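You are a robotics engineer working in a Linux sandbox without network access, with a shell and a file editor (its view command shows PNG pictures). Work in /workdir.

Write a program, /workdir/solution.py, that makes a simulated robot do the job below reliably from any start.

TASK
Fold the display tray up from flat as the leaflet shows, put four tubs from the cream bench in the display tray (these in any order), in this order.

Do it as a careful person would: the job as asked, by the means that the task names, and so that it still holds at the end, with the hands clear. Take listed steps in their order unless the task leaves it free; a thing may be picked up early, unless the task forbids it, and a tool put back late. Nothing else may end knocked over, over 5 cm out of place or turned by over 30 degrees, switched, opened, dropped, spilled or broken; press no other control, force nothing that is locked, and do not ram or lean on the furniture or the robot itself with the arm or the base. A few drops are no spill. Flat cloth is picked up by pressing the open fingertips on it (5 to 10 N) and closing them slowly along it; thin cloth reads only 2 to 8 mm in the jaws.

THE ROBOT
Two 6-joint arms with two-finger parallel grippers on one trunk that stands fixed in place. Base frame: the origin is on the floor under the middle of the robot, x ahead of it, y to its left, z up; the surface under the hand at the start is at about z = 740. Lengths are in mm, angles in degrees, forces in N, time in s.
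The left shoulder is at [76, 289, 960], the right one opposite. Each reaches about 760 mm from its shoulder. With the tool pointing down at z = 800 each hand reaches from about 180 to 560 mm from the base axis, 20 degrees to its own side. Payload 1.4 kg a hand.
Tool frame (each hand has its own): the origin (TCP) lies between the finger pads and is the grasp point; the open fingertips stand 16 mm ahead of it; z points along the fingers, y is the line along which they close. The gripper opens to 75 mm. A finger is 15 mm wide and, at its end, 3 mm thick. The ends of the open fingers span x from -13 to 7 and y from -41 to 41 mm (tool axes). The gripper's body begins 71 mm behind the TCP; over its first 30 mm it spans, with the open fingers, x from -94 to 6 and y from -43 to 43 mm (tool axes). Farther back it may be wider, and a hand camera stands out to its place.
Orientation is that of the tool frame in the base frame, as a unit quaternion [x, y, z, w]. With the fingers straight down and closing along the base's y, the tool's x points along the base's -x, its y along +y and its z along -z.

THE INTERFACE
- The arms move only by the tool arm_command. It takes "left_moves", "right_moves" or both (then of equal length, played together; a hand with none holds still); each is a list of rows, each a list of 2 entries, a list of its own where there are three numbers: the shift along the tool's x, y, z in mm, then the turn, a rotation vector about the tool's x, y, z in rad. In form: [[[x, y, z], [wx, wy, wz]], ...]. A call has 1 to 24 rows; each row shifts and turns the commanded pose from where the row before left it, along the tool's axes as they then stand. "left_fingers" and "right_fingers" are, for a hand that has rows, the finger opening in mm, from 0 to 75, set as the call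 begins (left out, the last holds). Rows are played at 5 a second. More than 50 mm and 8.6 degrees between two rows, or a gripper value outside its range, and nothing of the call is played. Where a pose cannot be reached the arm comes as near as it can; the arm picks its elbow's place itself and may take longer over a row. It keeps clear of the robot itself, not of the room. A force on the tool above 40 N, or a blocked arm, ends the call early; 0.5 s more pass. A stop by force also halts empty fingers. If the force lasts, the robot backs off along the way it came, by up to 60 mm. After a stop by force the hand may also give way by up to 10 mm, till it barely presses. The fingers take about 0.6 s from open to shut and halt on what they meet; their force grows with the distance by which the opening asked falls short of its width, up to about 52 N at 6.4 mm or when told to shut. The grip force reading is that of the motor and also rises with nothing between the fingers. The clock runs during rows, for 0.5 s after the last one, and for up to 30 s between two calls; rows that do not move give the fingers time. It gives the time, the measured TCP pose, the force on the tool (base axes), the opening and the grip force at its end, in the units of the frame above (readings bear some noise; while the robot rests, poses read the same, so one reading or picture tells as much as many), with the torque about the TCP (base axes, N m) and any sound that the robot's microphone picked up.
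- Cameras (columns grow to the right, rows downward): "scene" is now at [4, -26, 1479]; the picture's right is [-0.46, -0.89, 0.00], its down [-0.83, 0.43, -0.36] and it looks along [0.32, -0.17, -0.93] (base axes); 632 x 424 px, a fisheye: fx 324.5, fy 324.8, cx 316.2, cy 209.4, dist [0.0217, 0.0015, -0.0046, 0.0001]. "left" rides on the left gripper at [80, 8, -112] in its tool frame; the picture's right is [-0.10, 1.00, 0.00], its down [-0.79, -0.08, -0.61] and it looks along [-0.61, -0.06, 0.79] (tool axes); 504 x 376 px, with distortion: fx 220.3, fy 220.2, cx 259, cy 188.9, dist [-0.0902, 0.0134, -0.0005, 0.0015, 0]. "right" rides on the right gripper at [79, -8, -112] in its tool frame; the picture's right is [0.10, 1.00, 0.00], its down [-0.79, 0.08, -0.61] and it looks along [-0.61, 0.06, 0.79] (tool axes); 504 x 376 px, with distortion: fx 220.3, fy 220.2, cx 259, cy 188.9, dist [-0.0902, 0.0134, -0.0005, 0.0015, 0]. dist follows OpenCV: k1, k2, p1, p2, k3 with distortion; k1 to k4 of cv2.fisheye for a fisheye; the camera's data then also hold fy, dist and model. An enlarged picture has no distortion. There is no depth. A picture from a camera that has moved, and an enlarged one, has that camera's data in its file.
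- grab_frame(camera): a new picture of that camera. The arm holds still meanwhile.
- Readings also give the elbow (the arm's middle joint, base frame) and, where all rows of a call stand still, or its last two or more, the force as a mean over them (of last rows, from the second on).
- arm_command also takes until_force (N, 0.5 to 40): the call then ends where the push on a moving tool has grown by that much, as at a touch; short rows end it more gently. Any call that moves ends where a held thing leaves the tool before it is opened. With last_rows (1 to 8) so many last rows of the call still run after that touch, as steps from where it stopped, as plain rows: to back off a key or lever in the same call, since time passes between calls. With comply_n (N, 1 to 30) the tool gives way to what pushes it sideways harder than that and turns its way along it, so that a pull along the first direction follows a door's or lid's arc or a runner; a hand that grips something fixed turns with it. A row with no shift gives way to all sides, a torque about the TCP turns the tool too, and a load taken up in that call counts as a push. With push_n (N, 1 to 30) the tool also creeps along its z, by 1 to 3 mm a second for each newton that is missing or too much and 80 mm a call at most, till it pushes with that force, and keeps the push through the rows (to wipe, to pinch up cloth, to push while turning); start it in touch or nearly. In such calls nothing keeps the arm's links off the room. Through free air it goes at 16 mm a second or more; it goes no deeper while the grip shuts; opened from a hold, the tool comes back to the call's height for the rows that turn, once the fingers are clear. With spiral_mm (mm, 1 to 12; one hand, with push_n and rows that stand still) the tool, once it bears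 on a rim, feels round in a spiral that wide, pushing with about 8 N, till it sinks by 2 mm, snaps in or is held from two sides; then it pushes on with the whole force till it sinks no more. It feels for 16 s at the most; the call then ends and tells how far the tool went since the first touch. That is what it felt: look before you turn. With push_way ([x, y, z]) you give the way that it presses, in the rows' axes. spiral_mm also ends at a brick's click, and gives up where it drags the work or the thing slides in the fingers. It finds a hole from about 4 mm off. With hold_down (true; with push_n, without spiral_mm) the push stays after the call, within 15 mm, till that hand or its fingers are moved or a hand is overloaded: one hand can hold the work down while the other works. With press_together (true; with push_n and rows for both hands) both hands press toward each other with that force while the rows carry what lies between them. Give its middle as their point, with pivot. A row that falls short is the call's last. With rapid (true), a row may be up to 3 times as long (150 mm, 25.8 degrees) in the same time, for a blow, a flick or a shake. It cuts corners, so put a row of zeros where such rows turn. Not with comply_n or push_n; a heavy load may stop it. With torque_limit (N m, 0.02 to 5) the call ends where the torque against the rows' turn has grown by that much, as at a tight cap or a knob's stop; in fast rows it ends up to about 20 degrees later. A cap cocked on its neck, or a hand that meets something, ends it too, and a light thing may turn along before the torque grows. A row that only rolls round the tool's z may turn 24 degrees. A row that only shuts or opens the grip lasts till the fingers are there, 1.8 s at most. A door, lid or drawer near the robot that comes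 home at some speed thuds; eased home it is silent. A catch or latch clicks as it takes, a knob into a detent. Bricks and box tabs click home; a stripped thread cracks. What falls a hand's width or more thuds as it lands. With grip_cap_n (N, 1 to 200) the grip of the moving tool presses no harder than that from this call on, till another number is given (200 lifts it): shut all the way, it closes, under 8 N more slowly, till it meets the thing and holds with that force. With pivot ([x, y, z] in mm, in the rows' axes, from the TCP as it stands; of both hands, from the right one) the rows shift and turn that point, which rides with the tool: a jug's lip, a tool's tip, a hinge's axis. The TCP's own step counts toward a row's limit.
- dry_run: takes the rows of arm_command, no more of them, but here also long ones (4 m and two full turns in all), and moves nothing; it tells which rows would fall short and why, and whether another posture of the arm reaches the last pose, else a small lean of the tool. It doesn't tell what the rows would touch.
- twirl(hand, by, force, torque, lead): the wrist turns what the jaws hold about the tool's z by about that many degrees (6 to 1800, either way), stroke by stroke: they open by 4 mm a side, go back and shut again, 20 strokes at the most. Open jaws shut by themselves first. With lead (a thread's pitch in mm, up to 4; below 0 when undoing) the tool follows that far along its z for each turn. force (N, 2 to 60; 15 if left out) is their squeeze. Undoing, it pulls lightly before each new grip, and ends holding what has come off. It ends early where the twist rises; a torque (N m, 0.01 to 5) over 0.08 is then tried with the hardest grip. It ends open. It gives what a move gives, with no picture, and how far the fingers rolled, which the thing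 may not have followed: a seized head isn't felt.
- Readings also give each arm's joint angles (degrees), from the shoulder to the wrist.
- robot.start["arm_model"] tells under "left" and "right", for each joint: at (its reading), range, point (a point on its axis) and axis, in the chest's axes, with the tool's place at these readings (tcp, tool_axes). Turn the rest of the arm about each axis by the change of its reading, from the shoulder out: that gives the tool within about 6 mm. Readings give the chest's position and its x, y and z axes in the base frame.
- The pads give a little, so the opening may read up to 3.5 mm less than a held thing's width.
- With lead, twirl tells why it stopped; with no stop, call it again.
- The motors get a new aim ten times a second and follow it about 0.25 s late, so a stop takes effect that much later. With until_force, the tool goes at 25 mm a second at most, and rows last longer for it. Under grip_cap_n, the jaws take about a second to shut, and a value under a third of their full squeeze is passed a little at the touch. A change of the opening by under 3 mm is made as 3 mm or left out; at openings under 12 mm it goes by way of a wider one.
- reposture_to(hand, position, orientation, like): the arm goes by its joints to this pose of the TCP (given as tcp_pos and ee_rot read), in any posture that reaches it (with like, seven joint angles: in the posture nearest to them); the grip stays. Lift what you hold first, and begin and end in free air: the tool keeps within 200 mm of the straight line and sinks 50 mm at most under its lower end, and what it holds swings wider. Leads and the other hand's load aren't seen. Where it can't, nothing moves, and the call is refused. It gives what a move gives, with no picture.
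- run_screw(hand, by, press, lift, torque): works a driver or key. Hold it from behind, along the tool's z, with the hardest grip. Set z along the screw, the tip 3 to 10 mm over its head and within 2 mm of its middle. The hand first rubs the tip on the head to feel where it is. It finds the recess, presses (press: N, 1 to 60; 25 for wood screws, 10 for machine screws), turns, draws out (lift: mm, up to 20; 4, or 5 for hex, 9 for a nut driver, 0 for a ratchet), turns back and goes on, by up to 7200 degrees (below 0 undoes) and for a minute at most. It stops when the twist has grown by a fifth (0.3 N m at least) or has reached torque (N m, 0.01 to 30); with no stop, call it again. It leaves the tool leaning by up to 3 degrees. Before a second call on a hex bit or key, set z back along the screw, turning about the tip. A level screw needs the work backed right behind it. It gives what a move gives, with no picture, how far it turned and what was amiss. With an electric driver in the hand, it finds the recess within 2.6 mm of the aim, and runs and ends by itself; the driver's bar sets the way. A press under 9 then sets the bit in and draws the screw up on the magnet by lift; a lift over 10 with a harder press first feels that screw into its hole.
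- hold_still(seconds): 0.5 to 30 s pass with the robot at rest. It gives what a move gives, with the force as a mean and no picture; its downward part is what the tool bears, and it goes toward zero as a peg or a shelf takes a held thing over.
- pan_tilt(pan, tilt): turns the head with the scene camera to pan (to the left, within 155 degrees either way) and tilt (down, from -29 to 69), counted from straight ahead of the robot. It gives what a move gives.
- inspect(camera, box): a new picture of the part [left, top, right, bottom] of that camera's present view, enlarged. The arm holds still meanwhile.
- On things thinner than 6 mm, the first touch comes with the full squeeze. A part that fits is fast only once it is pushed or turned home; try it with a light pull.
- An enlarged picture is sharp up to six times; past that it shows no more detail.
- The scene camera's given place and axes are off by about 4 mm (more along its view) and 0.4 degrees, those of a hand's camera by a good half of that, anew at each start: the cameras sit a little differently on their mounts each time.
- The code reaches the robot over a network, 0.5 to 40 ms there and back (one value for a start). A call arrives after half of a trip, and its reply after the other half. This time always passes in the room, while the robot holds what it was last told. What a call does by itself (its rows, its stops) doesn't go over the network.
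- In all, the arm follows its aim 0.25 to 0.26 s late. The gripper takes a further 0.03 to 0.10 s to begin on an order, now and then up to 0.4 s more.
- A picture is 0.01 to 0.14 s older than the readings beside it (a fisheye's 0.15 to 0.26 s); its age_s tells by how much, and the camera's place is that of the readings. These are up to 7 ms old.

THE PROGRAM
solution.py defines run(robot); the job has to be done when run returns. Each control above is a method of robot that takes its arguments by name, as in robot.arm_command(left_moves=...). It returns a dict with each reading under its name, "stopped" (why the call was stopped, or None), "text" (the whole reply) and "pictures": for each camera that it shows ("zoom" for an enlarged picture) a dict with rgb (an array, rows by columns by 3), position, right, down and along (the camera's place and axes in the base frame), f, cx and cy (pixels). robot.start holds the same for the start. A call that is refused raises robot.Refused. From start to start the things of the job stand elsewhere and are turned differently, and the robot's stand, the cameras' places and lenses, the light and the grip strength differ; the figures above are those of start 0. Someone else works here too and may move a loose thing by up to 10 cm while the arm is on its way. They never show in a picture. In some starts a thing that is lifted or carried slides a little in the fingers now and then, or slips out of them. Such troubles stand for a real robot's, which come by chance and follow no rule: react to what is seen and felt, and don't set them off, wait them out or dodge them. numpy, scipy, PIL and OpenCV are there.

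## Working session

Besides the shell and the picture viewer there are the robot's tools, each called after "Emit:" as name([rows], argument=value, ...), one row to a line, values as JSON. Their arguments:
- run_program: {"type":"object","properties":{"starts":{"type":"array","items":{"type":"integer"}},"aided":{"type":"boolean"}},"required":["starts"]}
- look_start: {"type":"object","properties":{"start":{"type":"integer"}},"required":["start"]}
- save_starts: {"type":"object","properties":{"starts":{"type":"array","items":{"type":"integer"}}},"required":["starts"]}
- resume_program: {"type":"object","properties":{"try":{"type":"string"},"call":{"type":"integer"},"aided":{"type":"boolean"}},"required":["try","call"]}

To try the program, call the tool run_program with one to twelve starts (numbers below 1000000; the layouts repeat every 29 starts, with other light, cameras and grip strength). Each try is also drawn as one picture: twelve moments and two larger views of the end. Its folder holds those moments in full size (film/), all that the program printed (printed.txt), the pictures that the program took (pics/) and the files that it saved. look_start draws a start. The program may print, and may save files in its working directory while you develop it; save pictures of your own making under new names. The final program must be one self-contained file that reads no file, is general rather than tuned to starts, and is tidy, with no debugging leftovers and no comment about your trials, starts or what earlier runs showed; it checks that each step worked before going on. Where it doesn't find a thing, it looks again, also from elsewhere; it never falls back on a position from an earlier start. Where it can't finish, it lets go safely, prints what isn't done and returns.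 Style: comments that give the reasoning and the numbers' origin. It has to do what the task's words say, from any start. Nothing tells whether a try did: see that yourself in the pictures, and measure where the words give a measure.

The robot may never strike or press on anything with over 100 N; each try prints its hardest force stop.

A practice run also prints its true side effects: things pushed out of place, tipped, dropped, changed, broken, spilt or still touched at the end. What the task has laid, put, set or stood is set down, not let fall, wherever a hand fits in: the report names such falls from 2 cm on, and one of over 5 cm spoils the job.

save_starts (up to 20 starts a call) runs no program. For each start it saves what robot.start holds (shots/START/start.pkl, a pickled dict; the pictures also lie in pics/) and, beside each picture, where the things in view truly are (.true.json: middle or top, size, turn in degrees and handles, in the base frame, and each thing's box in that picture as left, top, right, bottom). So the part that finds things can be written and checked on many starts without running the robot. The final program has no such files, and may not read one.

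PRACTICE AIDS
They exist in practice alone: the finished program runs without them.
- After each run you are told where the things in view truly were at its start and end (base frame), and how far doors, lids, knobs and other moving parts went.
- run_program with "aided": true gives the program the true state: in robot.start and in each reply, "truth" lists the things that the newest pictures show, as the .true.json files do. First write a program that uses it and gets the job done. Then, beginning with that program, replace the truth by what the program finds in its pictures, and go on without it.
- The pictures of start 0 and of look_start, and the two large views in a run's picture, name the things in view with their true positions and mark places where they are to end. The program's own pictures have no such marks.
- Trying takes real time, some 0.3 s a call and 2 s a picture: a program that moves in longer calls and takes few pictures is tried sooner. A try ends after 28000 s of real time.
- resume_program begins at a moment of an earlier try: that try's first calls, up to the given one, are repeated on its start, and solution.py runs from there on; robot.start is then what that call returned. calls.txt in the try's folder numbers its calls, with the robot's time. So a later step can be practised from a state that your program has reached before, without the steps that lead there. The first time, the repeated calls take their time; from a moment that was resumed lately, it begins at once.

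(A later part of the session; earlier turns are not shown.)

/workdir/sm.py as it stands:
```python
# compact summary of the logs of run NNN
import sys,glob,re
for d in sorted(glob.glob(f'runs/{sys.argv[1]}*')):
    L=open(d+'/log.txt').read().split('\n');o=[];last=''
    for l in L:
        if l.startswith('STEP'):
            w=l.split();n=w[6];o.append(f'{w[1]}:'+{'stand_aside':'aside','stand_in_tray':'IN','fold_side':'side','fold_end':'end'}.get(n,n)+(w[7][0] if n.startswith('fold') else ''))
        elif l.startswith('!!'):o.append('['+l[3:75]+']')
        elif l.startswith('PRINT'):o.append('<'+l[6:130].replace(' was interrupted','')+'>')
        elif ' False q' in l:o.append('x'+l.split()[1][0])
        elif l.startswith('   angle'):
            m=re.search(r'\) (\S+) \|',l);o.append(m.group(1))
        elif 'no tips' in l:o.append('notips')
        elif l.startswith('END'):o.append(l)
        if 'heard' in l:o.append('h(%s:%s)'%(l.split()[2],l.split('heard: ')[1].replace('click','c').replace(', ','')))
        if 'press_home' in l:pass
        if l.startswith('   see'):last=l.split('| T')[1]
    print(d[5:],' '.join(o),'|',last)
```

```bash
cd /workdir; python3 sm.py 082 | tail -80; ls runs/082_start30023; cat runs/082_start30023/printed.txt
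```

```text
082_start30013 7:calibrate 38:aside [put_down stopped in row 2 (left hand): the force on the tool changed by ] 53:aside [put_down stopped in row 2 (left hand): the force on the tool changed by ] 68:aside 80:aside 92:drag 104:drag 115:sider 84 84 82 158:sidel 82 86 80 201:swivel 212:endr h(tuck:cc) 269:endl h(tuck:cc) 328:IN 342:IN [put_down stopped in row 8 (right hand): the force on the tool changed by] 359:IN 373:IN 387:None <Done: the tray is folded and locked, and the four tubs stand in it.> END t 587 real 1140 |  
082_start30014 7:calibrate 38:aside 50:aside [put_down stopped in row 2 (left hand): the force on the tool changed by ] 65:aside [put_down stopped in row 2 (left hand): the force on the tool changed by ] 80:drag [drag stopped in row 3 (right hand): the force on the tool passed its lim] <drag: stopped in row 3 (right hand): the force on the tool passed its limit at 40 N (the readings are from a> xs 94:drag xs 107:drag 119:sider 82 85 80 162:sidel 84 91 76 205:swivel 216:endr h(tuck:cc) 275:endl h(tuck:cc) 341:IN 355:IN 370:IN 384:IN 398:None <Done: the tray is folded and locked, and the four tubs stand in it.> END t 597 real 1164 |  
082_start30015 7:calibrate 38:aside 50:aside [put_down stopped in row 2 (left hand): the force on the tool changed by ] 65:drag 77:sider 83 85 80 120:sidel 84 84 79 163:swivel 174:endr h(tuck:cc) 225:endl h(tuck:cc) 283:IN [put_down stopped in row 6 (right hand): the force on the tool changed by] 300:IN 315:IN [put_down stopped in row 6 (left hand): the force on the tool changed by ] 335:IN 349:None <Done: the tray is folded and locked, and the four tubs stand in it.> END t 527 real 978 |  
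082_start30016 7:calibrate 38:aside [put_down stopped in row 2 (right hand): the force on the tool changed by] 53:aside [put_down stopped in row 2 (left hand): the force on the tool changed by ] 68:aside [put_down stopped in row 2 (left hand): the force on the tool changed by ] 83:drag xs 96:drag 108:sider 84 85 82 152:sidel 84 84 80 195:swivel 206:endr h(tuck:cc) 256:endl h(tuck:cc) 308:IN 322:IN 337:IN 351:IN 365:None <Done: the tray is folded and locked, and the four tubs stand in it.> END t 563 real 1050 |  
082_start30017 7:calibrate 38:aside 50:aside 62:aside 74:drag 86:drag 96:sider 84 87 81 140:sidel 84 89 78 184:swivel 195:endr h(tuck:cc) 268:endl h(tuck:cc) 328:IN [put_down stopped in row 6 (left hand): the force on the tool changed by ] 345:IN 360:IN 374:IN [put_down stopped in row 6 (left hand): the force on the tool changed by ] 391:None <Done: the tray is folded and locked, and the four tubs stand in it.> END t 603 real 1121 |  
082_start30018 7:calibrate 38:aside 50:aside 62:aside 74:drag 84:sider 86 88 83 128:sidel 84 85 79 171:swivel 182:endr h(tuck:cc) 241:endl h(tuck:cc) h(tuck:cc) 307:IN [put_down stopped in row 6 (right hand): the force on the tool changed by] 324:IN [put_down stopped in row 8 (right hand): the force on the tool changed by] 341:IN 355:IN 369:None <Done: the tray is folded and locked, and the four tubs stand in it.> END t 565 real 1061 |  
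082_start30019 7:calibrate 38:aside 50:aside 62:aside 74:aside 86:drag xs 99:drag 110:sider 84 84 80 153:sidel 84 84 80 197:swivel 208:endr h(tuck:cc) 259:endl h(tuck:cc) 335:IN 349:IN [put_down stopped in row 8 (right hand): the force on the tool changed by] 366:IN 380:IN 394:None <Done: the tray is folded and locked, and the four tubs stand in it.> END t 606 real 1181 |  
082_start30020 7:calibrate 38:aside [put_down stopped in row 2 (right hand): the force on the tool changed by] 53:aside 65:aside 77:aside 89:drag 101:drag 110:sider 84 88 82 154:sidel 84 82 80 197:swivel 208:endr h(tuck:cc) 266:endl h(tuck:cc) 326:IN [put_down stopped in row 6 (left hand): the force on the tool changed by ] 343:IN 357:IN [put_down stopped in row 6 (right hand): the force on the tool changed by] 374:IN [put_down stopped in row 8 (right hand): the force on the tool changed by] 391:None <Done: the tray is folded and locked, and the four tubs stand in it.> END t 598 real 1099 |  
082_start30021 7:calibrate 38:aside 50:aside 62:aside 74:drag 86:drag 96:sider 86 86 80 140:sidel 84 86 78 184:swivel 195:endr h(tuck:cc) 254:endl h(tuck:cc) 314:IN 328:IN [put_down stopped in row 8 (right hand): the force on the tool changed by] 345:IN 359:IN 373:None <Done: the tray is folded and locked, and the four tubs stand in it.> END t 570 real 1052 |  
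082_start30022 7:calibrate 38:aside 50:aside 62:aside [put_down stopped in row 2 (right hand): the force on the tool changed by] 77:drag 89:drag 101:sider 84 87 82 144:sidel 83 85 82 187:swivel 198:endr h(tuck:cc) 257:endl h(tuck:cc) 309:IN [put_down stopped in row 6 (right hand): the force on the tool changed by] 326:IN 341:IN 358:IN 372:None <Done: the tray is folded and locked, and the four tubs stand in it.> END t 577 real 1096 |  
082_start30023 7:calibrate 38:aside 50:aside <stand_aside: the fingers missed the tub> 59:aside [put_down stopped in row 8 (left hand): the force on the tool changed by ] [put_down stopped in row 1 (left hand): the force on the tool changed by ] 76:aside [put_down stopped in row 2 (left hand): the force on the tool changed by ] 91:drag 103:drag 115:drag 125:sider 84 84 80 169:sidel 90 89 82 213:swivel 224:endr h(tuck:cc) 283:endl h(tuck:cc) 335:IN 349:IN [transfer a pose is out of reach ['left hand out of reach, approached as ] <stand_in_tray: a pose is out of reach> 368:IN [transfer a pose is out of reach ['left hand out of reach, approached as ] [put_down stopped in row 2 (left hand): the held thing left the tool; the] <stand_in_tray: stopped in row 2 (left hand): the held thing left the tool; the commanded pose is now the mea> 388:IN h(pick:crackcrack) [transfer a pose is out of reach ['left hand out of reach, approached as ] <stand_in_tray: a pose is out of reach> 407:IN [transfer a pose is out of reach ['left hand out of reach, approached as ] <stand_in_tray: a pose is out of reach> 426:IN [transfer a pose is out of reach ['left hand out of reach, approached as ] [put_down stopped in row 8 (left hand): the force on the tool changed by ] [put_down stopped in row 1 (left hand): the force on the tool changed by ] <stand_in_tray: a pose is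 out of reach> 449:IN [transfer a pose is out of reach ['left hand out of reach, approached as ] <stand_in_tray: a pose is out of reach> 468:IN [transfer a pose is out of reach ['left hand out of reach, approached as ] [put_down stopped in row 8 (left hand): the force on the tool changed by ] [put_down stopped in row 1 (left hand): the force on the tool changed by ] <stand_in_tray: a pose is out of reach> 491:IN [transfer a pose is out of reach ['left hand out of reach, approached as ] [put_down stopped in row 8 (left hand): the force on the tool changed by ] <stand_in_tray: a pose is out of reach> 512:IN [transfer a pose is out of reach ['left hand out of reach, approached as ] <stand_in_tray: a pose is out of reach> 531:IN [transfer a pose is out of reach ['left hand out of reach, approached as ] <stand_in_tray: a pose is out of reach> 550:IN [transfer a pose is out of reach ['left hand out of reach, approached as ] <stand_in_tray: a pose is out of reach> 569:IN [transfer a pose is out of reach ['left hand out of reach, approached as ] <stand_in_tray: a pose is out of reach> 588:IN [transfer a pose is out of reach ['left hand out of reach, approached as ] [put_down stopped in row 8 (left hand): the force on the tool changed by ] <stand_in_tray: a pose is out of reach> 609:IN <Stopped, because stand_in_tray did not succeed. Not done: 3 of the tubs.> END t 950 real 1638 |  
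082_start30024 7:calibrate 38:aside 50:aside 62:aside 74:aside 86:drag 98:drag 110:sider 84 86 80 154:sidel 82 88 78 197:swivel 208:endr h(tuck:cc) 259:endl h(tuck:cc) h(tuck:cc) 323:IN 337:IN [put_down stopped in row 8 (right hand): the force on the tool changed by] 354:IN 368:IN 382:None <Done: the tray is folded and locked, and the four tubs stand in it.> END t 587 real 1103 |  
103.state
115.state
125.state
169.state
213.state
224.state
283.state
335.state
349.state
368.state
38.state
388.state
407.state
426.state
449.state
468.state
491.state
50.state
512.state
531.state
550.state
569.state
588.state
59.state
609.state
7.state
76.state
91.state
calls.txt
film
film.png
log.txt
mont0.png
mont1.png
pics
printed.txt
solution.py
stand_aside was interrupted: the fingers missed the tub
stand_in_tray was interrupted: a pose is out of reach
stand_in_tray was interrupted: stopped in row 2 (left hand): the held thing left the tool; the commanded pose is now the measured one
stand_in_tray was interrupted: a pose is out of reach
stand_in_tray was interrupted: a pose is out of reach
stand_in_tray was interrupted: a pose is out of reach
stand_in_tray was interrupted: a pose is out of reach
stand_in_tray was interrupted: a pose is out of reach
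stand_in_tray was interrupted: a pose is out of reach
stand_in_tray was interrupted: a pose is out of reach
stand_in_tray was interrupted: a pose is out of reach
stand_in_tray was interrupted: a pose is out of reach
stand_in_tray was interrupted: a pose is out of reach
stand_in_tray was interrupted: a pose is out of reach
Stopped, because stand_in_tray did not succeed. Not done: 3 of the tubs.
```

```bash
cd /workdir; grep -n "^class \|^def \|    def " fin/c_job.py; sed -n '/^class Porter/,/^class Folder/p' fin/c_job.py
```

```text
5:class Lookout:
13:    def __init__(self, robot, hands, belief):
18:    def picture(self, camera):
21:    def enlarged(self, camera, pic, point, half):
29:    def close_up(self, point, half):
32:    def from_hand(self, hand):
37:    def refit_tray(self, hand):
42:    def confirm_tray(self, hand):
47:    def tray_astray(self, pic):
56:    def tray_close_up(self):
59:    def tubs_from(self, hand, around):
63:    def angle_of(self, name, hand, lowest, highest):
73:    def park(self, place=VIEWS[0][1]):
76:    def survey(self, begun, firm):
101:    def locate_tray(self, begun, firm, least):
121:    def locate_tubs(self, complete):
127:    def views_into_tray(self):
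138:    def look_into_tray(self):
154:    def in_tray(self, place):
157:    def other_than(self, tub):
160:    def free_on_bench(self, places, tubs):
165:    def calibrate(self):
193:class Porter:
201:    def __init__(self, hands, lookout, belief):
204:    def grasp_at(self, hand, place, lean, others):
222:    def route(self, tub, goal, R, R1, others, offset):
240:    def plan(self, hand, tub, goal, others):
255:    def carry(self, wishes):
269:    def hand_for(self, tub, start, goal):
276:    def stops(self):
287:    def foot(self, place):
290:    def transfer(self, hand, tub, goal):
305:    def approach(self, hand, tub, goal, others):
321:    def holds_tub(self, hand):
324:    def lower(self, hand, aim):
336:    def pick(self, hand, tub, R):
347:    def put_down(self, hand, p, R):
358:    def take_back(self, hand, p, R):
369:class Folder:
372:    def __init__(self, hands, lookout, belief):
379:    def firm(self):
385:    def stands(self, *part):
388:    def drag(self, site, turn):
398:        def spot(hand, arm, share):
401:        def aim(hand, arm, share, height, force=None):
407:        def usable(arm):
425:        def tip(hand):
429:        def force(hand, share):
449:    def swivel(self, site, turn):
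453:        def path(p, R, turn, count):
458:        def grasp(side, lean, back, along):
461:        def drawn_back(aim, distance):
464:        def feasible(choice):
500:    def pinning(side, press=21, outward=0):
503:    def pin(self, hand, side):
516:    def unpin(self, hand, side):
520:    def lift_edge(self, hand, side, name, crease, length, press, pull):
526:        def finger(place, force=None):
553:    def fold_side(self, hand):
579:    def check(self, name, hand, expected, least):
585:    def over_fold(self, hand, side):
589:        def at(angle, force):
612:    def fold_ear(self, hand, side, way):
618:        def leaning(angle, rise, force, back, lead):
619:            def by_angle(*values):
628:        def at(angle, rise=0, force=0):
642:    def stand_wall(self, hand, side):
649:    def fold_end(self, hand):
676:    def raise_end(self, hand, side):
680:        def at(angle, force):
695:    def bend_end(self, hand, side):
707:    def propping(side, angle, lean, opening, push=5):
712:    def raise_bent_end(self, hand, side):
724:    def roll_over(self, hand, side):
737:    def insist(self, hand, side, aims, hold=12, **options):
744:    def tuck(self, hand, side):
771:    def press_home(self, hand, side):
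789:class Job:
799:    def __init__(self, robot):
808:    def work(self):
825:    def count(self, name):
830:    def end_locked(self, end):
833:    def tray_complete(self):
836:    def side_folded(self, sy):
839:    def next_step(self):
864:    def calibrate(self):
868:    def choose_site(self):
878:    def room_at(self, places):
886:    def stand_aside(self, tub):
900:    def stand_in_tray(self):
909:    def back_off(self):
925:    def report(self):
932:def run(robot):
class Porter:
    """Carries a tub from one place to another, upright and clear of what is in between."""

    GRIP = 66.0    # the fingertips are then 30 mm down the tub and still above the tray's walls
    HOVER = 135.0  # the open fingertips clear the lids by 39 mm
    SLIDE = 28.0   # as far as a tub can slide down in the fingers without leaving them
    TOUCH = 12     # more than the joints' friction adds to the force on a straight way down

    def __init__(self, hands, lookout, belief):
        self.hands, self.lookout, self.belief = hands, lookout, belief

    def grasp_at(self, hand, place, lean, others):
        """The cost and orientation of the best grasp here that has this lean, or None."""
        out = place - self.hands.arms[hand].turret
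        options = []
        for turn in range(-60, 61, 10):
            R = rot_z(heading(out) + turn) @ rot_y(-lean) @ DOWN
            # Corners of the open fingers at the height of the lids.
            corners = [place + (R @ [x, y, 0])[:2] for x in (6, -25) for y in (-42, 42)]
            gap = min([norm(corners - other).min() - TUB_RADIUS for other in others] + [25])
            options.append((0.1 * abs(turn) + 3 * (25 - gap), R))
        for cost, R in sorted(options, key=lambda option: option[0]):
            # 10 mm either way allow for what the close look may still correct.
            aims = [Aim(on_bench(place + unit(out) * shift, height), R) for shift, height
                    in ((10, self.HOVER), (10, self.GRIP), (-10, self.GRIP))]
            if self.hands.reaches(hand, aims):
                return cost, R
        return None

    def route(self, tub, goal, R, R1, others, offset):
        """Aims along the straight way, high enough that even a tub that slides catches nothing."""
        shares = np.linspace(0, 1, int(norm(goal - tub) / 25) + 2)
        places = tub + np.outer(shares, goal - tub)
        heights = np.full(len(places), 20.0)
        tray = np.vstack(panel_bodies(self.belief.tray))
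        walls = tray[tray[:, 2] > BENCH + 8, :2]
        if len(walls):
            heights[norm(places[:, None] - walls).min(1) < 45] = WALL + CARD + self.SLIDE
            heights[norm(places - self.belief.centre) < WALL_CREASE] = WALL + CARD + self.SLIDE
        for other in others:
            # Over the tray only the tub passes the lids; on the bench the fingers do as well.
            heights[norm(places - other) < np.where(heights > WALL, 62, 84)] = TUB_HEIGHT + CARD + self.SLIDE
        heights = maximum_filter1d(heights, 3)
        turns = [rot_z(heading((R1 @ R.T)[:, 0]) * u) for u in shares]
        return [Aim(on_bench(place, height) + turn @ offset, turn @ R)
                for place, height, turn in zip(places, heights, turns)]

    def plan(self, hand, tub, goal, others):
        """The most upright grasp that reaches all the way. Past 40 degrees the camera meets tubs."""
        if norm([tub, goal] - self.hands.arms[hand].turret).max() > 650:  # beyond any such grasp
            return None
        plans = []
        for lean in range(0, 41, 5):
            start = self.grasp_at(hand, tub, lean, others)
            end = start and self.grasp_at(hand, goal, lean, others)
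            if end and self.hands.reaches(hand, self.route(tub, goal, start[1], end[1], others,
                                                           UP * self.GRIP)[::2]):
                plans.append((lean + start[0] + end[0], start[1], end[1]))
                if start[0] + end[0] < 10:
                    break
        return min(plans, key=lambda plan: plan[0])[1:] if plans else None

    def carry(self, wishes):
        """Of the tubs and their goals, in the order wished, serves the first that a hand can.

        Where none can in one go, a tub is stood at a stop from which a new grasp gets it there."""
        for tub, goal in wishes:
            if hand := self.hand_for(tub, tub, goal):
                return self.transfer(hand, tub, goal)
        for stop in self.stops():
            for tub, goal in wishes[:12]:
                hand = self.hand_for(tub, tub, stop)
                if hand and self.hand_for(tub, stop, goal):
                    return self.transfer(hand, tub, stop)
        raise Interrupted("no hand can carry a tub there")

    def hand_for(self, tub, start, goal):
        others = self.lookout.other_than(tub)
        if any(norm(goal - other) < 2 * TUB_RADIUS + 6 for other in others):
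            return None
        nearest = sorted(HANDS, key=lambda hand: norm(start - self.hands.arms[hand].turret))
        return next((hand for hand in nearest if self.plan(hand, start, goal, others)), None)

    def stops(self):
        """Free places on the bench or the flat card; first those that suit both hands."""
        places, tray = grid((400, 0), 360, 40), np.vstack(panel_bodies(self.belief.tray))
        free = self.lookout.free_on_bench(places, self.lookout.tubs)
        if self.belief.hinge("wall", -1) > 10 or self.belief.hinge("wall", 1) > 10:
            free &= norm(places[:, None] - tray[:, :2]).min(1) > 90
        else:  # well on the card or well off it
            free &= [self.lookout.in_tray(place) or norm(place - tray[:, :2]).min() > 50 for place in places]
        reach = np.array([norm(places[free] - arm.turret) for arm in self.hands.arms.values()])
        return places[free][np.argsort(np.abs(reach - 420).max(0))[:30]]

    def foot(self, place):
        return on_bench(place, CARD if self.lookout.in_tray(place) else 0)

    def transfer(self, hand, tub, goal):
        others = self.lookout.other_than(tub)
        tub, R, R1 = self.approach(hand, tub, goal, others)
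        offset = self.pick(hand, tub, R)
        route = self.route(tub, goal, R, R1, others, offset)
        try:
            self.hands.move({hand: route}, step=30)
            if self.lookout.in_tray(goal) and self.lookout.tray_astray(self.lookout.picture("scene")):
                raise Interrupted("the tray has been moved")
            self.put_down(hand, self.foot(goal) + R1 @ R.T @ offset, R1)
        except Interrupted:
            if self.holds_tub(hand):
                self.take_back(hand, self.foot(tub) + offset, R)
            raise

    def approach(self, hand, tub, goal, others):
        """Hovers over the tub and looks, and follows it if it has been moved meanwhile."""
        for _ in range(4):
            plan = self.plan(hand, tub, goal, others)
            if plan is None:
                break
            self.hands.swing({hand: Aim(on_bench(tub, self.HOVER), plan[0])}, fingers={hand: 75})
            seen = [place for place in self.lookout.tubs_from(hand, tub)
                    if all(norm(place - other) > TUB_RADIUS for other in others)]
            if not seen:
                break
            expected, tub = tub, min(seen, key=lambda place: norm(place - tub))
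            if norm(tub - expected) < 10:
                return (tub, *plan)
        raise Interrupted("the tub is not where it was")

    def holds_tub(self, hand):
        return abs(self.hands.opening(hand) - (2 * TUB_RADIUS - 2)) < 6  # the pads give by 2 mm

    def lower(self, hand, aim):
        """Goes down to the aim or to a touch, and returns how far above the aim that has ended.

        Friction can feign a touch, so one that comes well short of the aim is tried again."""
        for _ in range(2):
            with suppress(Touched):
                self.hands.move({hand: aim}, step=15, until_force=self.TOUCH)
            short = self.hands.pose(hand)[0][2] - aim.p[2]
            if short < 6:
                break
        return short

    def pick(self, hand, tub, R):
        """Returns where the TCP is from the middle of the tub's foot."""
        hands = self.hands
        if self.lower(hand, Aim(on_bench(tub, self.GRIP), R)) > 10:
            raise Interrupted("the fingers have met something on their way down")
        hands.grip(hand, 0, force=20, rows=3)
        if not self.holds_tub(hand):
            raise Interrupted("the fingers missed the tub")
        offset = hands.pose(hand)[0] - self.foot(tub)
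        return offset - R[:, 1] * (offset @ R[:, 1])  # the fingers have centred it between them

    def put_down(self, hand, p, R):
        """Lets go only with the tub pressed lightly on what it is to stand on."""
        hands = self.hands
        # A tub that has slid in the fingers lands a little early, but one on a wall 48 mm early.
        if self.lower(hand, Aim(p, R, -4 * UP, (0, 0, 0))) > self.SLIDE:
            raise Interrupted("the tub has met something on its way down")
        if not self.holds_tub(hand):
            raise Interrupted("the tub has slipped out")
        hands.grip(hand, 60, rows=2)
        hands.move({hand: Aim(on_bench(p[:2], self.HOVER), R)}, step=20)

    def take_back(self, hand, p, R):
        """Returns a tub, over everything else, to the place that it came from."""
        here, turned = self.hands.pose(hand)
        high = self.GRIP + TUB_HEIGHT + self.SLIDE
        self.hands.move({hand: Aim(on_bench(here[:2], high), turned)}, step=20)
        self.hands.swing({hand: Aim(on_bench(p[:2], high), R)})
        self.put_down(hand, p, R)


# ---------------------------------------------------------------- working the card

class Folder:
```

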